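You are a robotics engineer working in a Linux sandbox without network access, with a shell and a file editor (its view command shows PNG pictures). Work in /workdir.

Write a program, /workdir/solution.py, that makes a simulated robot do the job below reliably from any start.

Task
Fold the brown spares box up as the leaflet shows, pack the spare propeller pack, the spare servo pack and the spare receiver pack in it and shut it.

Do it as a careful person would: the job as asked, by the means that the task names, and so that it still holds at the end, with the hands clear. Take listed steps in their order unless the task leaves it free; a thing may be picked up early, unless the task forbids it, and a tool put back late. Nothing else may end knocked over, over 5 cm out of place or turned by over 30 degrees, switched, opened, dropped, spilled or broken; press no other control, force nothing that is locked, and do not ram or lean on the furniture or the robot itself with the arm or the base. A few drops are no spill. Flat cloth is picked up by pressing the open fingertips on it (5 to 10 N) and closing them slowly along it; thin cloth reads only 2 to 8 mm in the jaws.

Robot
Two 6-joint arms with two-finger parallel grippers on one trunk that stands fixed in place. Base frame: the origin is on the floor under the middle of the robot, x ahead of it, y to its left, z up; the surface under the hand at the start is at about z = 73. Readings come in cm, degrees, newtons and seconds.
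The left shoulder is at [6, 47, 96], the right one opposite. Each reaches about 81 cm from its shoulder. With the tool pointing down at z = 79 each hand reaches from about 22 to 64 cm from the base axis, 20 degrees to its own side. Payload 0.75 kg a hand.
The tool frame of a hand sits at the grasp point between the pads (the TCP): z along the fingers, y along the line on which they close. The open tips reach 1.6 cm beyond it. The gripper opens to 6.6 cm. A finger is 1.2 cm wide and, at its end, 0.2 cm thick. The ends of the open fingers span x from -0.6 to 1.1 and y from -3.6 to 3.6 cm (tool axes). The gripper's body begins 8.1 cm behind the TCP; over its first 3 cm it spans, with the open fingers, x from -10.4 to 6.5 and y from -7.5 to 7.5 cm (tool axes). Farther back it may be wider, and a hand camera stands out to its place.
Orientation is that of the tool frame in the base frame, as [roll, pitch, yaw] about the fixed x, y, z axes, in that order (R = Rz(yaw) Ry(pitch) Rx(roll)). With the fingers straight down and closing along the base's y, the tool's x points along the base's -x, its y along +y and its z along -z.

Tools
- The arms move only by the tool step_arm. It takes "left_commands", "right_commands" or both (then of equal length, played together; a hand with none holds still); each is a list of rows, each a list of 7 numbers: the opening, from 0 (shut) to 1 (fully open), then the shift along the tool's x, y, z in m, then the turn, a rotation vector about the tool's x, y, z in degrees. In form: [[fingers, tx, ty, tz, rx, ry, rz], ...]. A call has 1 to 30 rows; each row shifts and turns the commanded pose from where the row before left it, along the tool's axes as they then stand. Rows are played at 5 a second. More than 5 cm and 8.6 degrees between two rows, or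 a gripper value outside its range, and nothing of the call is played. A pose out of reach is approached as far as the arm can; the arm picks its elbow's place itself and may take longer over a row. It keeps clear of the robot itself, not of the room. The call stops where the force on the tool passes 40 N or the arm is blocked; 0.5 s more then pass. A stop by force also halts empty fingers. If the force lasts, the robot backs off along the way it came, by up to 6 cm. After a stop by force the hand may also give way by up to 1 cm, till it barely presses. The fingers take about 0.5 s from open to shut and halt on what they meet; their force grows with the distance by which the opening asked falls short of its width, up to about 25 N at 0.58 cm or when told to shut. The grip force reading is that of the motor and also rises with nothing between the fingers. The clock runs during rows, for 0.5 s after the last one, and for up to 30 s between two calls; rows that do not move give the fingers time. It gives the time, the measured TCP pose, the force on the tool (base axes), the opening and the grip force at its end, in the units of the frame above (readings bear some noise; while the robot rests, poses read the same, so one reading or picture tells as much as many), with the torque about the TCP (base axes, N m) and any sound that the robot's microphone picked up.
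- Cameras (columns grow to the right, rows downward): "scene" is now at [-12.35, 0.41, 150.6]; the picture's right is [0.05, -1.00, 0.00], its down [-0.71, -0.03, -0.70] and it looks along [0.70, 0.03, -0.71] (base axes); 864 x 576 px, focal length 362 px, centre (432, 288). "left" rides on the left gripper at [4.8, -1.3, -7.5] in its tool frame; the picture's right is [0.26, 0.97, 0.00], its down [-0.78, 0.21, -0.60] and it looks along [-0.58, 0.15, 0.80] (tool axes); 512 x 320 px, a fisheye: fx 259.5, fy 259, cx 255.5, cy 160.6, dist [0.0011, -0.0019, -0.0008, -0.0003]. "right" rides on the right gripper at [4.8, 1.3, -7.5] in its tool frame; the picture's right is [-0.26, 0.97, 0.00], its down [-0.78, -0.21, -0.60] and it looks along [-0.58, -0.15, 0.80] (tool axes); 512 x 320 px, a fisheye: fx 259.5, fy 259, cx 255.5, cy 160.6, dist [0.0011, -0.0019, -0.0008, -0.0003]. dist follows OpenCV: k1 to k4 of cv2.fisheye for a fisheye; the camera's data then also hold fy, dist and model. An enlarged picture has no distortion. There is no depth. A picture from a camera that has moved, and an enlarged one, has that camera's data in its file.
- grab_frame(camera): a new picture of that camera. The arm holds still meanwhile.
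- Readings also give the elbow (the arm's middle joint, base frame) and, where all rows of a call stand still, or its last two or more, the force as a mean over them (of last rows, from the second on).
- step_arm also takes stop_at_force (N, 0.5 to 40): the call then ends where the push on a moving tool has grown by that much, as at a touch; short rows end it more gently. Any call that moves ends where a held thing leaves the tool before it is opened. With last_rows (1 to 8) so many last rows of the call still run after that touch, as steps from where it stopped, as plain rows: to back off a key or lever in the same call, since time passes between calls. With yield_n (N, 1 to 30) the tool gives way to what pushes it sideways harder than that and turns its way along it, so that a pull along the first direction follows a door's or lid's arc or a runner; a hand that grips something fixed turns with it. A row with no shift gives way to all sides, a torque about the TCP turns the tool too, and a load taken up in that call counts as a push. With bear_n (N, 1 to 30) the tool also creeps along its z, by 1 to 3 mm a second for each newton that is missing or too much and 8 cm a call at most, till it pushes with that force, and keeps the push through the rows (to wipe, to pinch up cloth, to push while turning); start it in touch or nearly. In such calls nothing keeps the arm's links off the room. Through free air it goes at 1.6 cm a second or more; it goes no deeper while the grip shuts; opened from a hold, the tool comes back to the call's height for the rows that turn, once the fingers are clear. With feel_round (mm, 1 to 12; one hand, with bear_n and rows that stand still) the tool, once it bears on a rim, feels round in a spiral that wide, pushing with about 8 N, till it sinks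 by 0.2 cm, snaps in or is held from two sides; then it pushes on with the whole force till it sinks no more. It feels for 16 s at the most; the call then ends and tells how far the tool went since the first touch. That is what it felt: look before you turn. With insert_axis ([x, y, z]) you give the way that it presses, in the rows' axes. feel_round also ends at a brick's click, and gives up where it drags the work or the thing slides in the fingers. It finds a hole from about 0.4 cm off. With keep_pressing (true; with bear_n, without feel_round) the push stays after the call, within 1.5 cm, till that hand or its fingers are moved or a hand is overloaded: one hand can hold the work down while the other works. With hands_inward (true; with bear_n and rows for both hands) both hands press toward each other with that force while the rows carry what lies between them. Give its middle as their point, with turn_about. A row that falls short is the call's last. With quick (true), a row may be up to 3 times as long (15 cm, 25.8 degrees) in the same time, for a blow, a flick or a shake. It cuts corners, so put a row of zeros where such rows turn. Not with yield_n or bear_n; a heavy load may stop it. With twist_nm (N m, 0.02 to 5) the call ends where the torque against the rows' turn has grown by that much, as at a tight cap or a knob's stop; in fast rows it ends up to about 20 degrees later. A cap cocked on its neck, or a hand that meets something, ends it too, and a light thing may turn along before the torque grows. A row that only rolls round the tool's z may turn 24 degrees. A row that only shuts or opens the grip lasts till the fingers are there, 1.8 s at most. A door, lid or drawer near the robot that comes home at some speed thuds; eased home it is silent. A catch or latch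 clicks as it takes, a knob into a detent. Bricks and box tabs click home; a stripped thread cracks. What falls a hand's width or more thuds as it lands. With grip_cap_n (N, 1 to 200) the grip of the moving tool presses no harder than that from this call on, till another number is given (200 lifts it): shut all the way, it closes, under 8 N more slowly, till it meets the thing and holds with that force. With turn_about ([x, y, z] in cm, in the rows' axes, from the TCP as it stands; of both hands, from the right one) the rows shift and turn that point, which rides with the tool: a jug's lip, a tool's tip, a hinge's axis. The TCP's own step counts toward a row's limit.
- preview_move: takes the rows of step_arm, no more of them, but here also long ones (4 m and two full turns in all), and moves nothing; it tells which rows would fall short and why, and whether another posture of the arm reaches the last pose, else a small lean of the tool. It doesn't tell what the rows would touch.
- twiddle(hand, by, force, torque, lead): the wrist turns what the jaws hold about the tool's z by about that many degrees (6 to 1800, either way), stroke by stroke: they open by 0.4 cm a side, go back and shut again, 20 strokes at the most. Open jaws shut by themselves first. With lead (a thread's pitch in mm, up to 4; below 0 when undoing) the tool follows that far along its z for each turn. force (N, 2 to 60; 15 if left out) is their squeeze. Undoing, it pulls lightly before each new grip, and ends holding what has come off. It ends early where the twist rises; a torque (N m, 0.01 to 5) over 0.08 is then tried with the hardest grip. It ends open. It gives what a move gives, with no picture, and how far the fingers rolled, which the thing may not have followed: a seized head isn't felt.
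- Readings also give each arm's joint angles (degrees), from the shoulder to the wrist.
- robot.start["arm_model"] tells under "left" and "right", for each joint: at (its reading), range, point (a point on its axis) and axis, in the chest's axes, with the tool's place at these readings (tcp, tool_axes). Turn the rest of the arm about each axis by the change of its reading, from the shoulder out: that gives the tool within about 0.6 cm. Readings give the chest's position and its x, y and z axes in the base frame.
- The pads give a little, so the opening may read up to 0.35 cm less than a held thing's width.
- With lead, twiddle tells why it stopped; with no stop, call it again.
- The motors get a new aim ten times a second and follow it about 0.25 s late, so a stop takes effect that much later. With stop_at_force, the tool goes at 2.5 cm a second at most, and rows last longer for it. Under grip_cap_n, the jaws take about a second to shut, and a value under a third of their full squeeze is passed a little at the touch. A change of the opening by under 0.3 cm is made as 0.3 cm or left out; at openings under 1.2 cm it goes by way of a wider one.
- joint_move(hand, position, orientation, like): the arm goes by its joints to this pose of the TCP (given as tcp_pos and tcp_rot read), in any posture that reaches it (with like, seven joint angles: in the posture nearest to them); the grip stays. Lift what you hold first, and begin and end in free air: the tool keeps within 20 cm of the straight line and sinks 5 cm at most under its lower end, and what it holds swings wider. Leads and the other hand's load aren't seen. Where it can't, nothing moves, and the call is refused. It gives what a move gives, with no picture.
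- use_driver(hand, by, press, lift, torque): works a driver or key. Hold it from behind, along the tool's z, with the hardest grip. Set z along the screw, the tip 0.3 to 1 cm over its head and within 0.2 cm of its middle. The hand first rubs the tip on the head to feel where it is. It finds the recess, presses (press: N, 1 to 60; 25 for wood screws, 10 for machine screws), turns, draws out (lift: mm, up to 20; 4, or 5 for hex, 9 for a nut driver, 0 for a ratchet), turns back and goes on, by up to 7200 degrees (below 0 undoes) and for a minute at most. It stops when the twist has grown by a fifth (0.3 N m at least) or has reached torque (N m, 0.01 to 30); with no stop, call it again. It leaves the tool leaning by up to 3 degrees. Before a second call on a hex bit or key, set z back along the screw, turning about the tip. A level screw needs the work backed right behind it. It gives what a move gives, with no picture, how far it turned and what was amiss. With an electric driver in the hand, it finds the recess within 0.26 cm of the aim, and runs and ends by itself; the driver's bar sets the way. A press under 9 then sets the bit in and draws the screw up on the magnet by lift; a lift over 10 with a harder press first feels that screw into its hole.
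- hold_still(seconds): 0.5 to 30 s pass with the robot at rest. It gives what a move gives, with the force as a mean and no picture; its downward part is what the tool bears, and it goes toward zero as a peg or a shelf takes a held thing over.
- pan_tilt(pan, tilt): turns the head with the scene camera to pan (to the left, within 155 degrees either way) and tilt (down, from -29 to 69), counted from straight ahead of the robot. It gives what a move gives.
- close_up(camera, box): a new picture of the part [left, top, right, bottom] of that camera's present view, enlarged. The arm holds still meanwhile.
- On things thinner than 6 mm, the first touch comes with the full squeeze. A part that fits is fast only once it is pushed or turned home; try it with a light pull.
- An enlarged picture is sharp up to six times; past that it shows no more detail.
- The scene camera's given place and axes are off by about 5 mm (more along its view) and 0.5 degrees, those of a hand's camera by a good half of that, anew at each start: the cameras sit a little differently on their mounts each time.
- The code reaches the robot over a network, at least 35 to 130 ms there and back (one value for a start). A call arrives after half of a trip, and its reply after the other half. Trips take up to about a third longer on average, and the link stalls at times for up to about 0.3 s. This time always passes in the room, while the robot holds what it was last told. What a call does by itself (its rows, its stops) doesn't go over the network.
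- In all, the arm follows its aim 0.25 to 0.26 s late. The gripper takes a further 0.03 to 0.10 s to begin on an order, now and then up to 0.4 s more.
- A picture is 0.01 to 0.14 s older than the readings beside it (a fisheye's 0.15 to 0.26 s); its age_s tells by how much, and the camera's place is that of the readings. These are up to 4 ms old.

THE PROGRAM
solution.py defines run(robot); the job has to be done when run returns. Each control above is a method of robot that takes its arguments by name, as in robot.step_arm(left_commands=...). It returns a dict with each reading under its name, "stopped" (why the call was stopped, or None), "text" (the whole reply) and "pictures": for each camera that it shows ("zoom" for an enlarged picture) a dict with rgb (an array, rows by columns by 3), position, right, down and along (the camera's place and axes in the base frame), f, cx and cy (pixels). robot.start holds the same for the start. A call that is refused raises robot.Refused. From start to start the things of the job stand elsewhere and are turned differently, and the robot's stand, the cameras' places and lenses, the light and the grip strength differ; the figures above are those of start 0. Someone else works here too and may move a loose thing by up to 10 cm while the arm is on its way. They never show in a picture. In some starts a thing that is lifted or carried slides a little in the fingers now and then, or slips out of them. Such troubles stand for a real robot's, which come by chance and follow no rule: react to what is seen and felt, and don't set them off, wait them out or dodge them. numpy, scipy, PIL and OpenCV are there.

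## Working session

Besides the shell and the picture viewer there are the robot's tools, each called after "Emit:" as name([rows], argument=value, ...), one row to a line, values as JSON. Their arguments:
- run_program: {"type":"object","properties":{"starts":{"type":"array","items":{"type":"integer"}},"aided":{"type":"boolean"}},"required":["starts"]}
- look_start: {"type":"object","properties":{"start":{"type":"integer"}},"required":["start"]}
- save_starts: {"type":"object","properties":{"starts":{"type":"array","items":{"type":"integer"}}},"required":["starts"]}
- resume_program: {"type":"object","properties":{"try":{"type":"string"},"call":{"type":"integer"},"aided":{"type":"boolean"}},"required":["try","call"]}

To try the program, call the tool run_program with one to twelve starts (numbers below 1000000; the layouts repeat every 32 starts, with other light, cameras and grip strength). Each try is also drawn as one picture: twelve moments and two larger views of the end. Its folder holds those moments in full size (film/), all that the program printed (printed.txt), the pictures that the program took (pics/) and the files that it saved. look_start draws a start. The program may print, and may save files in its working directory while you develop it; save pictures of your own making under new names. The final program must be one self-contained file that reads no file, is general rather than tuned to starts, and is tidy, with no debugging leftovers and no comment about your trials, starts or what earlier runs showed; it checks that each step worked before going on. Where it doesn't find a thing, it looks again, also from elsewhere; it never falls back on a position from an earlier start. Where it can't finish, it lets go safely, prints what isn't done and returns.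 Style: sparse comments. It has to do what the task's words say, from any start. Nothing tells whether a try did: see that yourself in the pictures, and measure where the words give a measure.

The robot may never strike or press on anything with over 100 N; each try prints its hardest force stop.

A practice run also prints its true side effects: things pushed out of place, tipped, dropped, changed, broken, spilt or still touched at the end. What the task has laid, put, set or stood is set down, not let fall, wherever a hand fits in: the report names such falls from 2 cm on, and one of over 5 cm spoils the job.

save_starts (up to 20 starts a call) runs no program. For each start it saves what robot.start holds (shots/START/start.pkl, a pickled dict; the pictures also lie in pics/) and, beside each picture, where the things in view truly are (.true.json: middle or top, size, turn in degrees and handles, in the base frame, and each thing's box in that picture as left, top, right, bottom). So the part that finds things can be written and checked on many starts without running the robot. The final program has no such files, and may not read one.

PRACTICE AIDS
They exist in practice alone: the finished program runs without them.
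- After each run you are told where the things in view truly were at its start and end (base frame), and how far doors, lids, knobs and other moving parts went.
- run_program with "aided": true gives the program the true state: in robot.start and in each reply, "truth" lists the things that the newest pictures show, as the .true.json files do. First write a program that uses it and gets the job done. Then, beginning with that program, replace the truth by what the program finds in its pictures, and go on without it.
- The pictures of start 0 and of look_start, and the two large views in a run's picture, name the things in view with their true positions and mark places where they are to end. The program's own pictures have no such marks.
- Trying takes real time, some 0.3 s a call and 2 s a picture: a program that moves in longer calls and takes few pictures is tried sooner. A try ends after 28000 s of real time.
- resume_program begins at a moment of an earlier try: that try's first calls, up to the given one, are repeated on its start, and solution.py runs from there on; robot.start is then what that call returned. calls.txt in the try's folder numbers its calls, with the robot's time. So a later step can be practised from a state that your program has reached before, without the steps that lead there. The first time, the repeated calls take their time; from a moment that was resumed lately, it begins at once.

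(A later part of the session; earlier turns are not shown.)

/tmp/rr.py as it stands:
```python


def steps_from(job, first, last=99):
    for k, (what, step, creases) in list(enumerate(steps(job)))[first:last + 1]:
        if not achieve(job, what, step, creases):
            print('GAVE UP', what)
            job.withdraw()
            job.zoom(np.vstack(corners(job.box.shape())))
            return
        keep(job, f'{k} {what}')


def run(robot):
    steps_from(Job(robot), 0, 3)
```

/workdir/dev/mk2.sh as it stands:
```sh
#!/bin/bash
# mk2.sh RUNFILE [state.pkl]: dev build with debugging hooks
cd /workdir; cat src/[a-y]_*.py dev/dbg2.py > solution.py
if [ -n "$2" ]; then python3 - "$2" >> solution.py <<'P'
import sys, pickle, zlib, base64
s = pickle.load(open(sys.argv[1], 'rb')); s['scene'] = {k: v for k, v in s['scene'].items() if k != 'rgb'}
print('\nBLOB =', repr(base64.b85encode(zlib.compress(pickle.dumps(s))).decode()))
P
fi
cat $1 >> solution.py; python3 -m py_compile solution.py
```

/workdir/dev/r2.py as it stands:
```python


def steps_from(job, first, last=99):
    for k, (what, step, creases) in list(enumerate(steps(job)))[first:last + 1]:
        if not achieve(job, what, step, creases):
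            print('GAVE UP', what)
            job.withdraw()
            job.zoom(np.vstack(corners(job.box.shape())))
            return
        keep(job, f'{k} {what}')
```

```bash
cd /workdir && wc -l src/*.py && cat dev/go.sh && cat dev/final.py
```

```text
   77 src/a_kin.py
  185 src/b_motion.py
   84 src/c_blank.py
  316 src/d_see.py
  169 src/e_job.py
  338 src/f_fold.py
  188 src/g_back.py
  364 src/h_pack.py
   48 src/y_run.py
   13 src/z_main.py
 1782 total
#!/bin/bash
# go.sh 'python statement using robot' [state.pkl]
cd /workdir; (cat dev/r2.py; echo; echo "def run(robot):"; echo "    $1") > /tmp/rr.py; dev/mk2.sh /tmp/rr.py $2
import ast, glob, re, builtins
src = ''.join(open(f).read() for f in sorted(glob.glob('/workdir/src/*.py')))
src = ''.join(l for l in src.splitlines(True) if not re.match(r'\s*(note\(|log = |log\.append\()', l))
open('/workdir/solution.py', 'w').write(src)
tree = ast.parse(src)
loads = [n.id for n in ast.walk(tree) if isinstance(n, ast.Name) and isinstance(n.ctx, ast.Load)]
attrs = {n.attr for n in ast.walk(tree) if isinstance(n, ast.Attribute) and isinstance(n.ctx, ast.Load)}
stores = {n.id for n in ast.walk(tree) if isinstance(n, ast.Name) and isinstance(n.ctx, ast.Store)} | {n.name for n in ast.walk(tree) if isinstance(n, (ast.FunctionDef, ast.ClassDef, ast.ExceptHandler))} | {n.arg for n in ast.walk(tree) if isinstance(n, ast.arg)}
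print('undefined', set(loads) - stores - set(dir(builtins)))
print('unused attrs', {n.attr for n in ast.walk(tree) if isinstance(n, ast.Attribute) and isinstance(n.ctx, ast.Store)} - attrs)
for n in ast.walk(tree):
    if isinstance(n, (ast.FunctionDef, ast.ClassDef)) and n.name not in loads and n.name not in attrs and not n.name.startswith('__'):
        print('unused def', n.name)
    if isinstance(n, ast.FunctionDef):
        used = {m.id for m in ast.walk(n) if isinstance(m, ast.Name) and isinstance(m.ctx, ast.Load)}
        un = ({m.id for m in ast.walk(n) if isinstance(m, ast.Name) and isinstance(m.ctx, ast.Store)} | {a.arg for a in n.args.args}) - used - {'_', 'self'}
        if un: print('unused in', n.name, un)
print('unused globals', {m.id for n in tree.body if isinstance(n, ast.Assign) for m in ast.walk(n) if isinstance(m, ast.Name) and isinstance(m.ctx, ast.Store)} - set(loads))
print(len(src.splitlines()), 'lines')
```

```bash
cd /workdir && cat src/h_pack.py
```

```text
SEATS = {1: {'servo': (3.3, -3, 90), 'receiver': (-3.3, -3, 90), 'propeller': (0, 4.6, 0)},
         -1: {'servo': (-3.3, 3.8, 90), 'receiver': (3.3, 3.8, 90), 'propeller': (0, -3.6, 0)}}
LID_SCANS = [[dict(back=back, lid=whole - back) for whole in np.arange(15, 114, 1.5) for back in np.interp(whole, (0, 33, 92), (0, 33, 50)) + np.array([-5, 0, 5])] +
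             [dict(back=88., lid=lid) for lid in np.arange(70, 96, 1.5)], span('flap', 0, 54) + span('flap', 72, 90)]


def distance_to(mask):
    return cv2.distanceTransform((mask == 0).astype(np.uint8), cv2.DIST_L2, 5) * CELL


def footprint(things, margin):
    mask = np.zeros(GRID.shape[:2], np.uint8)
    for X in things:
        fill(mask, cv2.convexHull(X[:, :2].astype(np.float32))[:, 0], GRID[0, 0])
    return distance_to(mask) <= margin


def cells(X):
    k = np.clip(np.round((X[..., :2] - GRID[0, 0]) / CELL).astype(int), 0, np.array(GRID.shape[:2]) - 1)
    return k[..., 0], k[..., 1]


def hand_for(job, pack):
    return min(job.rig.hands, key=lambda h: np.linalg.norm(pack.pose[:2] - h.chain.s[:2]))


def find_pack(job, pack):
    """Looks with the head, then with the arms out of the way, then with each hand over its half of the table."""
    rig = job.rig
    if pack.find(job.overview()):
        return
    job.rest()
    if pack.find(job.overview()) or lay_over(job, pack):
        return
    for h in rig.hands:
        for x, y in ((27, 9), (36, 20), (33, 36)):
            rig.jump(h, **within_reach(h, np.array([x, y * h.side, TABLE + 26]), tool(-UP, [0, 1, 0])))
            if pack.find(job.view_from(h)) or pack.find(job.overview()):
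                return
        job.rest(h)
    raise Stuck(f'the {pack.name} pack is not to be seen')


def room(job, tip, R):
    """How far the open hand stays from the card, the leaflet and the robot, and within the table."""
    X = tip + BODY @ R.T
    rim = points(job.box.shape(), RIM_PANEL, RIM[:, 0])
    foot = GRID[job.table.leaflet]
    leaflet = np.linalg.norm((X[:, :2] - (X[:, 2:] - TABLE) * [.2, 0])[:, None] - foot[::7], axis=2).min(initial=9)
    return min(np.linalg.norm(X[:, None] - rim[::3], axis=2).min(), leaflet, X[:, 0].min() - 14.3, 3 - np.linalg.norm(job.inboard(tip, R) - tip) / 2)


def grasps(h, tip, yaw):
    """The two upright tool turns that close across a pack lying at this yaw, if the wrist allows them."""
    turns = [within_reach(h, tip, tool(-UP, s * rz(np.radians(yaw))[:, 1]), REACH + 1.5)['R'] for s in (1, -1)]
    return sorted((R for R in turns if abs(h.joints(tip, R)[5]) < 2.95), key=lambda R: abs(h.joints(tip, R)[5]))


def way_up(job, h, spot, R, height=9):
    """Waypoints from just over a pack up to that height, stepping in from the table's edge first."""
    return [dict(within_reach(h, tip, R), speed=7) for tip in (spot + 2.9 * UP, job.inboard(spot + 2.9 * UP, R), job.inboard(spot + height * UP, R))]


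def way_in(job, h, pack):
    """The clearest straight way that brings the pack within the hand's reach."""
    c, shoulder = pack.axes()[0], h.chain.s * [1, 1, 0] + TABLE * UP
    taken = footprint([*corners(job.box.shape()), *(other.corners() for other in job.packs if other is not pack)], 0)
    clear = np.minimum(distance_to(taken | job.table.leaflet | ~job.table.top), pack.size[0] / 2 + 4)
    ways = [shoulder + 52 * rz(turn) @ unit(c - shoulder) - c for turn in np.linspace(-.3, .3, 13)]
    return max(ways, key=lambda way: clear[cells(c + np.outer(np.linspace(.4, 1, 8), way))].min() - np.linalg.norm(way) / 10)


def slide(job, h, pack, way):
    """Drags the pack that far under a fingertip, which only holds while the tool leans little."""
    c = pack.axes()[0]
    far, upright = np.linalg.norm((h.chain.s - c)[:2]), tool(-UP, np.cross(h.chain.s - c, UP))
    contact = unit(way) * np.interp(far, (70, 72), (0, 1.5)) + (pack.size[2] + CARD * in_tray(job, pack)) * UP
    stretched = functools.partial(within_reach, h, R=upright, reach=REACH + 4)
    R = stretched(c + contact)['R']
    job.travel(h, c + 2 * UP + R @ [pack.size[0] / 3, 0, -10], R)
    if not pack.find(job.view_from(h)) or np.linalg.norm(pack.axes()[0] - c) < 2:
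        top = pack.axes()[0] + contact
        job.rig.go(h, [dict(grip=0), stretched(top + 4 * UP), dict(stretched(top), speed=3), dict(force=-np.interp(far, (50, 60), (5, 10)) * UP), dict(rows=1),
                       dict(within_reach(h, top + way, upright), speed=4), dict(force=NONE), dict(tip=top + way + 12 * UP)])


def lay_over(job, pack):
    """Tips over a pack that has come to stand on its side or end, and tells whether it now lies."""
    for order in ([0, 2, 1], [1, 2, 0]):
        standing = Pack(pack.name, pack.size[order], pack.channel, pack.limits)
        if job.table and standing.find(job.overview()) and not in_tray(job, standing):
            c, axes = standing.axes()
            slide(job, hand_for(job, standing), standing, 5 * axes[:, 1] * np.sign((c[:2] - job.box.pose[:2]) @ axes[:2, 1]))
            job.rest()
            return pack.find(job.overview())
    return False


def pick(job, pack):
    """Takes the pack in the nearer hand, and returns that hand."""
    rig = job.rig
    find_pack(job, pack)
    for attempt in range(6):
        h, (c, _) = hand_for(job, pack), pack.axes()
        far = np.linalg.norm((h.chain.s - c)[:2]) > REACH + 1
        if far or (in_tray(job, pack) and attempt % 2 == 0):
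            slide(job, h, pack, way_in(job, h, pack) if far and not in_tray(job, pack) else seat(job, pack)[0] - c - CARD * UP)
            find_pack(job, pack)
            continue
        R = max(grasps(h, c + UP, pack.pose[2]), key=lambda R: room(job, c + UP, R))
        job.travel(h, c + 11 * UP + R[:, 0] * pack.size[0] / 3, R)
        rig.go(h, [dict(grip=1, rows=2), dict(rows=1)])
        before = pack.pose
        if not pack.find(job.view_from(h)):
            find_pack(job, pack)
        c, axes = pack.axes()
        if np.linalg.norm(before[:2] - c[:2]) > 2.5 or abs(axes[:, 1] @ R[:, 1]) < .9 or np.linalg.norm((h.tip - c)[:2]) > 11:
            continue
        R = tool(-UP, axes[:, 1] * np.sign(axes[:, 1] @ R[:, 1]))
        c, grip = (c + CARD * UP, loose(pack)) if in_tray(job, pack) else (c, 1)
        rig.go(h, [dict(grip=grip)] + way_up(job, h, c, R)[::-1])
        job.feel(h, dict(tip=c + .6 * UP, R=R, speed=1.5), stop_at_force=15)
        rig.go(h, [dict(grip=0, rows=3), dict(rows=2)])
        note(job, 'grip', pack.name, h.gap, h.felt, pack.offset_in(job.view_from(h)), true_offset(job, h, pack))
        if holds(h, pack) and abs(pack.offset_in(job.view_from(h))) < 1.5 + attempt / 2:
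            job.laden = h
            return h
        rig.go(h, [dict(grip=grip), dict(rows=3)] + way_up(job, h, c, R))
        find_pack(job, pack)
    raise Stuck(f'the {pack.name} pack does not come into the jaws')


def loose(pack):
    return (pack.size[1] + 1.2) / OPEN


def holds(h, pack):
    return abs(h.gap - pack.size[1] + .1) < .5


def lift(job, h, height):
    job.rig.go(h, way_up(job, h, h.tip * [1, 1, 0] + TABLE * UP, h.R, height))


def set_down(job, h, pack, spot, yaw):
    """Carries the lifted pack level to the spot, and opens once it bears on something."""
    rig, R0, height = job.rig, tool(-UP, h.R[:, 1]), h.tip[2] - TABLE
    R = min(grasps(h, spot + UP, yaw), key=lambda R: abs(h.joints(spot + UP, R)[5] - h.q[5]) / 20 - room(job, spot + 2 * UP, R))
    turn = h.joints(spot + UP, R)[5] - h.q[5] - (h.joints(spot + UP, R)[0] - h.q[0])
    path, start, end = [], h.tip, way_up(job, h, spot, R, height)[-1]['tip']
    for share in np.linspace(0, 1, 13)[1:]:
        S = R0 @ rz(turn * share)
        path.append(within_reach(h, job.inboard(start + (end - start) * share, S), S))
    rig.go(h, path)
    if holds(h, pack):
        spot = spot - R[:, 0] * pack.offset_in(job.view_from(h))
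        note(job, 'over', pack.offset_in(job.view_from(h)), true_offset(job, h, pack))
        rig.go(h, way_up(job, h, spot, R, height)[::-1])
        job.feel(h, dict(tip=spot + .6 * UP, R=R, force=-2 * UP, speed=2), stop_at_force=15)
    note(job, 'set', h.gap, h.felt, h.at - h.tip)
    job.laden = None
    if not holds(h, pack):
        raise Stuck(f'the {pack.name} pack has slipped')
    rig.go(h, [dict(grip=loose(pack), rows=2), dict(rows=3), dict(force=NONE)] + way_up(job, h, spot, R, max(11, height)))


def work_area(job, margin):
    """What the blank and the fingers will sweep."""
    near, start = side_place(job, 1), job.box.pose
    path = [a + (b - a) * share for a, b in ((start, near), (near, FAR_SIDE)) for share in np.linspace(0, 1, 9)] + [BACK_PLACE]
    area = footprint([X for pose in path for X in corners(shape_of(pose, {}))], margin)
    for pose, x, y in ((near, (13, 16), (-7, -2)), (FAR_SIDE, (-16, -13), (-7, -2)), (FAR_SIDE, (-2, 2), (-23, -19)), (BACK_PLACE, (-2, 2), (34, 38.5))):
        area |= footprint([block(x, y, [0]) @ rz(np.radians(pose[2])).T + [*pose[:2], 0]], margin)
    return area


def in_the_way(job, pack, margin=1.4):
    return (work_area(job, margin) & footprint([pack.corners()], 0)).any()


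def parking_place(job, pack):
    """The nearest free place within reach, with wide margins if the table allows them."""
    h = hand_for(job, pack)
    spots = GRID[::2, ::2].reshape(-1, 2)
    spots = spots[(np.linalg.norm(spots - h.chain.s[:2], axis=1) < 55.5) & (spots[:, 0] > max(27, job.table.near + 2))]
    others = [other.corners() for other in job.packs if other is not pack]
    for margin in (1.8, 1, .4):
        taken = work_area(job, margin) | footprint(others, 1.5 + margin) | (distance_to(job.table.leaflet) < 4 + 2 * margin)
        clear, options = distance_to(taken | (distance_to(job.table.top) > 1.8 - margin)), []
        for yaw in (pack.pose[2], 0, 45, 90, 135):
            rim = (block(np.linspace(-.5, .5, 9), (-.5, 0, .5), [0]) * pack.size) @ rz(np.radians(yaw)).T
            gap = clear[cells(spots[:, None] + rim[:, :2])].min(1)
            cost = np.linalg.norm(spots - pack.pose[:2], axis=1) - 12 * np.minimum(gap, 2) + 100 * (gap == 0)
            options.append((cost.min(), *spots[cost.argmin()], yaw))
        cost, *pose = min(options)
        if cost < 60:
            return np.array(pose)
    raise Stuck(f'there is no room for the {pack.name} pack')


def park(job, pack):
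    x, y, yaw = parking_place(job, pack)
    h = pick(job, pack)
    lift(job, h, 4)
    set_down(job, h, pack, np.array([x, y, TABLE]), yaw)
    job.rest(h)
    find_pack(job, pack)


def make_room(job):
    for pack in job.packs:
        find_pack(job, pack)
    job.map_table()
    job.long_end = -hand_for(job, job.packs[0]).side
    for pack in job.packs:
        if in_the_way(job, pack):
            park(job, pack)


def in_tray(job, pack, half=9.3):
    P, ex, ey = job.box.frame()
    return bool((np.abs((pack.corners() - P(0, .2)) @ np.c_[ex, ey]) < half).all())


def clear_away(job):
    """Parks any pack that has been put in the way since it was last seen."""
    for pack in job.packs:
        before = pack.pose[:2]
        if pack.find(job.overview()) and np.linalg.norm(pack.pose[:2] - before) > 2 and in_the_way(job, pack) and not in_tray(job, pack):
            park(job, pack)


def fetch_tray(job):
    if apart(job.box.pose, LID_PLACE) > 3:
        carry(job, LID_PLACE)
    release_tray(job)


def seat(job, pack):
    """The long pack lies at the end of the tray that is toward the hand that brings it."""
    x, y, yaw = SEATS[job.long_end][pack.name]
    return job.box.frame()[0](x, y, CARD), job.box.pose[2] + yaw


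def seated(job, pack):
    find_pack(job, pack)
    spot, yaw = seat(job, pack)
    return np.linalg.norm(pack.pose[:2] - spot[:2]) < 1.3 and abs(sincos(pack.pose[2] - yaw)[0]) < .2


def stow(job, pack):
    fetch_tray(job)
    job.rest()
    if seated(job, pack):
        return
    h = pick(job, pack)
    P, _, ey = job.box.frame()
    over_lid = (h.tip - P(0, 0)) @ ey > 9
    lift(job, h, np.vstack(corners(job.box.shape()))[:, 2].max() - TABLE + 3 if over_lid else 7.2)
    job.look()
    set_down(job, h, pack, *seat(job, pack))
    job.rest(h)
    job.look()
    if not seated(job, pack):
        raise Stuck(f'the {pack.name} pack does not lie in its place')


def opening(box):
    """The lid's slope, 0 when it is shut."""
    return np.degrees(np.arcsin((corners(box.shape())[NAMES.index('flap')][0, 2] - TABLE - 4.85) / 17.3))


def from_back(box, y, z, lean, fy=0, fz=0, speed=6):
    P, _, ey = box.frame()
    return dict(tip=P(0, y, z), R=tool(-ey * tan(lean) - UP, -ey), grip=0, force=fy * ey + fz * UP, speed=speed)


def from_front(box, y, z, fy=0, fz=0, speed=3, lean=47, gap=3.6, finger=1):
    P, _, ey = box.frame()
    return dict(tip=P(0, y, z), R=tool(ey * tan(lean) - UP, -ey), grip=gap / OPEN, finger=finger, force=fy * ey + fz * UP, speed=speed)


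def tip_lid(job):
    """Hand B tips the lid over till the wings are in, while A backs the tray."""
    rig, box = job.rig, job.box
    A, B = rig.hands
    front, back = functools.partial(from_front, box), functools.partial(from_back, box)

    def on_lid(slope, lean):
        sn, cs = sincos(slope)
        return back(9.05 - 5 * cs + .3 * sn, 4.85 + 5 * sn + .3 * cs, lean, -5 * sn, -6 * cs, 4)
    job.approach((A, front(-15, 11)), (B, back(38, 22, 78)))
    rig.move([front(-11.6, 3.3, speed=8, gap=0), front(-10, 3.3, gap=0)], [back(38, 22, 78), back(37, 9.2, 78, speed=10), back(25, 9.2, 78, speed=8)])
    rig.move([dict(rows=6), front(-9.7, 3.3, 2, gap=0)], [back(17.7, 11.2, 78), back(12.7, 11.2, 76), back(9.3, 10.2, 72, -3), dict(rows=1)])
    rig.move([], [on_lid(slope, lean) for slope, lean in ((80, 65), (65, 52), (50, 40), (35, 25), (27, 18))] + [dict(rows=1)])
    rig.move([front(-12, 4, gap=0), front(-16, 8.5, speed=8), front(-15, 13.5, speed=8)])
    aim = 27
    box.angles.update(back=89, lid=69)
    for _ in range(4):
        job.look(A, scans=[span('lid', 45, 84)])
        note(job, 'opening', opening(box), B.felt)
        if abs(opening(box) - 21.5) < 2:
            return
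        if opening(box) > 38:
            break
        aim += np.clip(.8 * (21.5 - opening(box)), -6, 6)
        rig.move([], [on_lid(aim, 18), dict(rows=1)])
    raise Stuck('the lid does not come down')


def tuck_flap(job):
    """Hand A takes the lid over by the flap, and steers that in behind the front wall while B backs the tray."""
    rig, box = job.rig, job.box
    A, B = rig.hands
    front, back = functools.partial(from_front, box), functools.partial(from_back, box)
    P, _, ey = box.frame()
    spot = points(box.shape(), [NAMES.index('flap')], np.array([[0, 33.8, 0]]))[0] - P(0, 0)
    y, z = spot @ ey, spot[2]

    def keep_up(h):
        return h.force + np.clip(3 * (h.tip - h.at) @ ey, -2, 2) * ey
    rig.move([front(y - .5, z + 3, speed=6), front(y - .2, z + .4), front(y + .3, z - .1, 2, -1), dict(rows=1)])
    note(job, 'A on', (y, z), (A.at - A.tip) * 10, A.felt, peek=A)
    rig.move([], [dict(force=NONE), dict(tip=B.tip + 1.5 * UP), back(10.8, 7, 30), back(10.7, 4, 40), back(9.3, 3.8, 40, -3, speed=3), dict(rows=1)])
    for y, z, gap in ((-8.3, z - .1, 3.6), (-7.7, z - .2, 3.6), (-7.5, 9, 3.6), (-7.6, 8.2, 3.5), (-7.7, 7.3, 3.3), (-7.8, 6.3, 2.9), (-7.9, 5.45, 2.5)):
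        rig.move([dict(front(y, z, gap=gap), force=keep_up(A)), dict(rows=1)], [dict(force=keep_up(B)), dict(rows=1)])
        note(job, 'tuck', ((A.finger(1) - P(0, 0)) @ ey, A.finger(1)[2] - TABLE, A.force @ ey, -A.felt @ ey, (B.at - P(0, 0)) @ ey, B.force @ ey), peek=True)
    rig.move([front(-6.2, 7.2, 0, -1, lean=lean, gap=gap, finger=-1) for lean, gap in ((38, 2.7), (27, 3.2), (15, 4.5))], [back(9.35, 3.8, 40, -1)])
    box.angles.update(back=88, lid=84, flap=88)
    job.look(A, scans=[LID_SCANS[0][-18:], LID_SCANS[1]])
    if opening(box) > 12 or box.angles['flap'] < 60:
        raise Stuck('the flap is not inside')


def covered(job, slope):
    """Whether the lid is down to that slope, with no pack in sight under it."""
    view = job.overview()
    return opening(job.box) < slope and job.box.angles['back'] > 70 and not any(pack.find(view) and in_tray(job, pack) for pack in job.packs)


def shut_lid(job):
    rig, box = job.rig, job.box
    front, back = functools.partial(from_front, box, lean=15, gap=4.5, finger=-1), functools.partial(from_back, box)
    if covered(job, 20):
        job.approach((rig.A, front(-6.3, 15)), (rig.B, back(13, 11, 40)))
        rig.move([front(-6.3, 11, speed=6)], [back(10.7, 4, 40), back(9.4, 3.8, 40, -1, speed=3)])
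    else:
        for pack in job.packs:
            find_pack(job, pack)
            if not in_tray(job, pack, 7.9):
                stow(job, pack)
        fetch_tray(job)
        tip_lid(job)
        tuck_flap(job)
    rig.move([front(-6.3, 5.1, 0, -3), dict(rows=2), front(-6.3, 5.1, 0, -6), dict(rows=3)])
    note(job, 'down', rig.A.felt, rig.A.finger(-1)[2] - TABLE, peek=True)
    rig.move([dict(force=NONE), front(-6.5, 8), front(-11, 15, speed=10)], [dict(force=NONE), back(12, 4, 40), back(16, 12, 40)])
    box.angles.update(back=88, lid=92, flap=85)
    job.rest()
    job.look(scans=LID_SCANS)
    if not covered(job, 4):
        raise Stuck('the lid does not stay down')
```

```bash
cd /workdir && cat src/a_kin.py src/b_motion.py
```

```text
"""Folds a roll-end tuck-top box from its flat blank, packs three packs in it and shuts it.

A jointed model of the blank is fitted to the pictures before and after each fold. Units: cm, degrees, newtons; joints in radians."""
import contextlib
import functools
import itertools
import re

import cv2
import numpy as np
from scipy.spatial.transform import Rotation as Rot

UPPER, FORE, HAND, BEND = 30.585, 30.0, 19.97, np.radians(11.23)
TOOL = np.array([[0, 0, 1.], [0, 1, 0], [-1, 0, 0]])
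LIMITS = np.radians([[-175, 175], [-104, 70], [2, 178], [-175, 175], [-105, 126], [-175, 175]])


def rx(a):
    c, s = np.cos(a), np.sin(a)
    return np.array([[1, 0, 0], [0, c, -s], [0, s, c]])


def ry(a):
    c, s = np.cos(a), np.sin(a)
    return np.array([[c, 0, s], [0, 1, 0], [-s, 0, c]])


def rz(a):
    c, s = np.cos(a), np.sin(a)
    return np.array([[c, -s, 0], [s, c, 0], [0, 0, 1]])


def wrap(a):
    return (a + np.pi) % (2 * np.pi) - np.pi


class Chain:
    """Kinematics of one arm."""

    def __init__(self, shoulder):
        self.s = np.array(shoulder, float)

    def fk(self, q, jac=False):
        A = rz(q[0])
        elbow = self.s + A @ ry(q[1] + BEND) @ [0, 0, UPPER]
        B = A @ ry(q[1] + q[2] - np.pi / 2)
        wrist = elbow + B[:, 0] * FORE
        C = B @ rx(q[3])
        D = C @ ry(q[4])
        p = wrist + D[:, 0] * HAND
        R = D @ rx(q[5]) @ TOOL
        if not jac:
            return p, R
        axes = np.array([[0, 0, 1], A[:, 1], A[:, 1], B[:, 0], C[:, 1], D[:, 0]])
        pts = np.array([self.s, self.s, elbow, wrist, wrist, wrist])
        return p, R, np.vstack([np.cross(axes, p - pts).T, axes.T])

    def ik(self, p, R, near=None):
        w = p - R[:, 2] * HAND - self.s
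        d = np.linalg.norm(w)
        if d > UPPER + FORE - 0.02:
            return None
        q0 = np.arctan2(w[1], w[0])
        up = np.arctan2(w[2], np.hypot(w[0], w[1]))
        a = np.arccos((UPPER ** 2 + d * d - FORE ** 2) / (2 * UPPER * d))
        b = np.arccos((FORE ** 2 + d * d - UPPER ** 2) / (2 * FORE * d))
        q1 = np.pi / 2 - up - a - BEND
        q2 = b - up - q1 + np.pi / 2
        M = (rz(q0) @ ry(b - up)).T @ R @ TOOL.T
        q4 = np.arccos(np.clip(M[0, 0], -1, 1))
        q3, q5 = np.arctan2(M[1, 0], -M[2, 0]), np.arctan2(M[0, 1], M[0, 2])
        q = np.array([q0, q1, q2, q3, q4, q5])
        if near is not None:
            f = np.array([q0, q1, q2, wrap(q3 + np.pi), -q4, wrap(q5 + np.pi)])
            if np.abs(f - near).sum() < np.abs(q - near).sum():
                return f
        return q


TIP, JAW, OPEN = np.array([0.25, 0, 1.6]), 3.3, 6.6
STIFF = np.array([72, 225, 240, 58, 85, 20])
UP, NONE = np.array([0, 0, 1.]), np.zeros(3)


class Stuck(Exception):
    pass


def unit(v):
    return np.asarray(v, float) / np.linalg.norm(v)


def tan(degrees):
    return np.tan(np.radians(degrees))


def sincos(degrees):
    return np.sin(np.radians(degrees)), np.cos(np.radians(degrees))


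def spin(axis, degrees):
    return Rot.from_rotvec(unit(axis) * np.radians(degrees)).as_matrix()


def tool(along, across):
    z = unit(along)
    y = unit(np.asarray(across, float) - z * (z @ across))
    return np.c_[np.cross(y, z), y, z]


def turn_between(A, B):
    return Rot.from_matrix(A.T @ B).as_rotvec()


class Hand:
    """Plans in true fingertip poses; commands allow for joint offsets, sag, friction and a wanted push."""

    def __init__(self, side, name):
        self.side, self.name = side, name
        self.chain = Chain([6, 47 * side, 96])
        self.signs = np.array([-side, 1, 1, -side, 1, -side])
        self.fix = np.zeros(15)  # shift and turn of the camera, joint offsets, shift of the shoulder
        self.cmd = self.tip = self.R = self.q = None
        self.lead, self.force, self.grip = np.zeros(6), NONE, 1.0

    def corrected(self, q, p, R, fix):
        (p0, R0), (p1, R1) = self.chain.fk(q), self.chain.fk(q + np.radians(fix[6:12]))
        return p1 + fix[12:] + R1 @ R0.T @ (p - p0), R1 @ R0.T @ R

    def joints(self, tip, R, near=None):
        q = self.chain.ik(tip - R @ TIP - self.fix[12:], R, near)
        if q is None:
            raise Stuck(f'the {self.name} hand cannot reach {np.round(tip)}')
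        return q - np.radians(self.fix[6:12])

    def finger(self, which):
        return self.at + self.facing[:, 1] * which * self.gap / 2

    def mechanics(self, q, finger=0):
        """Each joint's sag, the dead band of its friction, and its turn under a newton on the fingertip."""
        _, R, J = self.chain.fk(q, True)
        lever = J[2] + np.cross(J[3:].T, -12 * R[:, 2])[:, 2]
        give = (J[:3].T + np.cross(J[3:].T, R @ (TIP + [0, finger * self.gap / 2, 0]))) / 100 / STIFF[:, None]
        return np.radians(lever * [0, .025, .016, .1, .06, 0]), np.radians([.27, .014 * abs(lever[1]), .34, .12, .15, .12]), give

    def pressure(self, finger=0):
        """The fingertip's push, from the joints' lag; unlike the force reading, it trusts the joints with little friction."""
        sag, band, give = self.mechanics(self.now, finger)
        lag = self.chain.ik(*self.cmd, self.now) - sag - self.lead - self.now
        return np.linalg.lstsq(give / (band[:, None] + .001), lag / (band + .001), rcond=None)[0]

    def command(self, q, force):
        sag, band, give = self.mechanics(q)
        self.lead = np.clip(self.lead + 4 * (q - self.q), -band, band)
        self.q = q
        aim = q + sag + self.lead + give @ force
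        if (aim < LIMITS[:, 0]).any() or (aim > LIMITS[:, 1]).any():
            raise Stuck(f'the {self.name} arm is at the end of a joint')
        return self.chain.fk(aim)

    def restart(self, q, tip, R):
        self.q, self.tip, self.R, self.lead, self.force = q, tip, R, np.zeros(6), NONE
        self.cmd = self.command(q, NONE)

    def rows(self, path):
        out = []
        for w in path:
            R, force, grip = w.get('R', self.R), w.get('force', self.force), w.get('grip', self.grip)
            tip = w.get('tip', self.tip) - R[:, 1] * w.get('finger', 0) * JAW * grip
            t0, R0, f0, g0 = self.tip, self.R, self.force, self.grip
            turn = turn_between(R0, R)
            n = max(np.linalg.norm(tip - t0) * 5 / w.get('speed', 10), np.degrees(np.linalg.norm(turn)) / 6.5,
                    np.linalg.norm(force - f0) / 3, w.get('rows', 1))
            for s in np.linspace(0, 1, int(np.ceil(n - 1e-6)) + 1)[1:]:
                q = self.joints(t0 + (tip - t0) * s, R0 @ Rot.from_rotvec(turn * s).as_matrix(), self.q)
                out.append((g0 + (grip - g0) * s, *self.command(q, f0 + (force - f0) * s)))
            self.tip, self.R, self.force, self.grip = tip, R, force, grip
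        return out


def relative_rows(start, poses, flip):
    rows, (p0, R0) = [], start
    for grip, p, R in poses:
        step, turn = p - p0, turn_between(R0, R)
        m = int(np.ceil(max(np.linalg.norm(step) / 4.8, np.degrees(np.linalg.norm(turn)) / 8.4, 1e-6)))
        for _ in range(m):
            shift, roll = flip @ R0.T @ step / m / 100, flip[1, 1] * flip @ np.degrees(turn / m)
            rows.append([float(v) for v in (np.clip(grip, 0, 1), *shift, *roll)])
            R0 = R0 @ Rot.from_rotvec(turn / m).as_matrix()
        p0 = p
    return rows


class Rig:
    """Hand A works at the front of the box, B at the lid. With mirrored, left and right swap."""

    def __init__(self, robot, reply, mirrored=False):
        self.robot, self.clicks = robot, 0
        self.flip = np.diag([1., -1 if mirrored else 1, 1])
        self.hands = self.A, self.B = [Hand(side, 'left' if side * self.flip[1, 1] > 0 else 'right') for side in (1, -1)]
        self.head, self.last = np.zeros(6), reply
        self.sync()

    def call(self, control, **arguments):
        try:
            reply = getattr(self.robot, control)(**arguments)
        except self.robot.Refused as refusal:
            raise Stuck(f'{control} was refused: {refusal}') from None
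        self.clicks += reply['text'].count('click')
        if 'left_tcp_pos' in reply:
            self.read(reply)
        return reply

    def read(self, reply):
        self.last, M = reply, self.flip
        for h in self.hands:
            h.now = np.radians(np.delete(reply[h.name + '_joint angles'], 2)) * h.signs
            R = M @ Rot.from_euler('xyz', reply[h.name + '_tcp_rot'], degrees=True).as_matrix() @ M
            p, h.facing = h.corrected(h.now, M @ reply[h.name + '_tcp_pos'], R, h.fix)
            h.at, h.gap = p + h.facing @ TIP, reply[h.name + '_finger_gap']
            h.felt = M @ reply.get(h.name + '_mean force', reply[h.name + '_wrist_force'])

    def sync(self):
        self.read(self.last)
        for h in self.hands:
            h.restart(h.now, h.at, h.facing)

    def jump(self, h, tip, R):
        h.restart(h.joints(tip, R), tip, R)
        (p, R), M = h.cmd, self.flip
        reply = self.call('joint_move', hand=h.name, position=(M @ p).tolist(), orientation=Rot.from_matrix(M @ R @ M).as_euler('xyz', degrees=True).tolist(),
                          like=np.insert(np.degrees(h.q) * h.signs, 2, 0).tolist())
        if reply['stopped']:
            raise Stuck(reply['stopped'])

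    def move(self, a=(), b=(), **options):
        poses = {h: h.rows(path) for h, path in zip(self.hands, (a, b)) if len(path) or h.force.any()}
        n = max(map(len, poses.values()))
        for h, p in poses.items():
            p += [p[-1] if p else (h.grip, *h.cmd)] * (n - len(p))
        k = 0
        while k < n:
            for size in range(min(30, n - k), 0, -1):
                rows = {h: relative_rows(h.cmd, p[k:k + size], self.flip) for h, p in poses.items()}
                count = max(map(len, rows.values()))
                if count <= 30:
                    break
            reply = self.call('step_arm', **{h.name + '_commands': r + [[r[-1][0]] + [0] * 6] * (count - len(r)) for h, r in rows.items()}, **options)
            stopped = reply['stopped'] or next((line for line in reply['text'].splitlines() if 'out of reach' in line), '')
            if 'left the tool' in stopped:
                for h in poses:
                    h.cmd = h.chain.fk(h.now + h.mechanics(h.now)[0])
                k += max(1, min(size, int(re.search(r'row (\d+)', stopped)[1])) - 1)
            elif stopped:
                raise Stuck(stopped)
            else:
                k += size
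                for h, p in poses.items():
                    h.cmd = p[k - 1][1:]

    def go(self, h, path, **options):
        self.move(*((path, ()) if h is self.A else ((), path)), **options)
```

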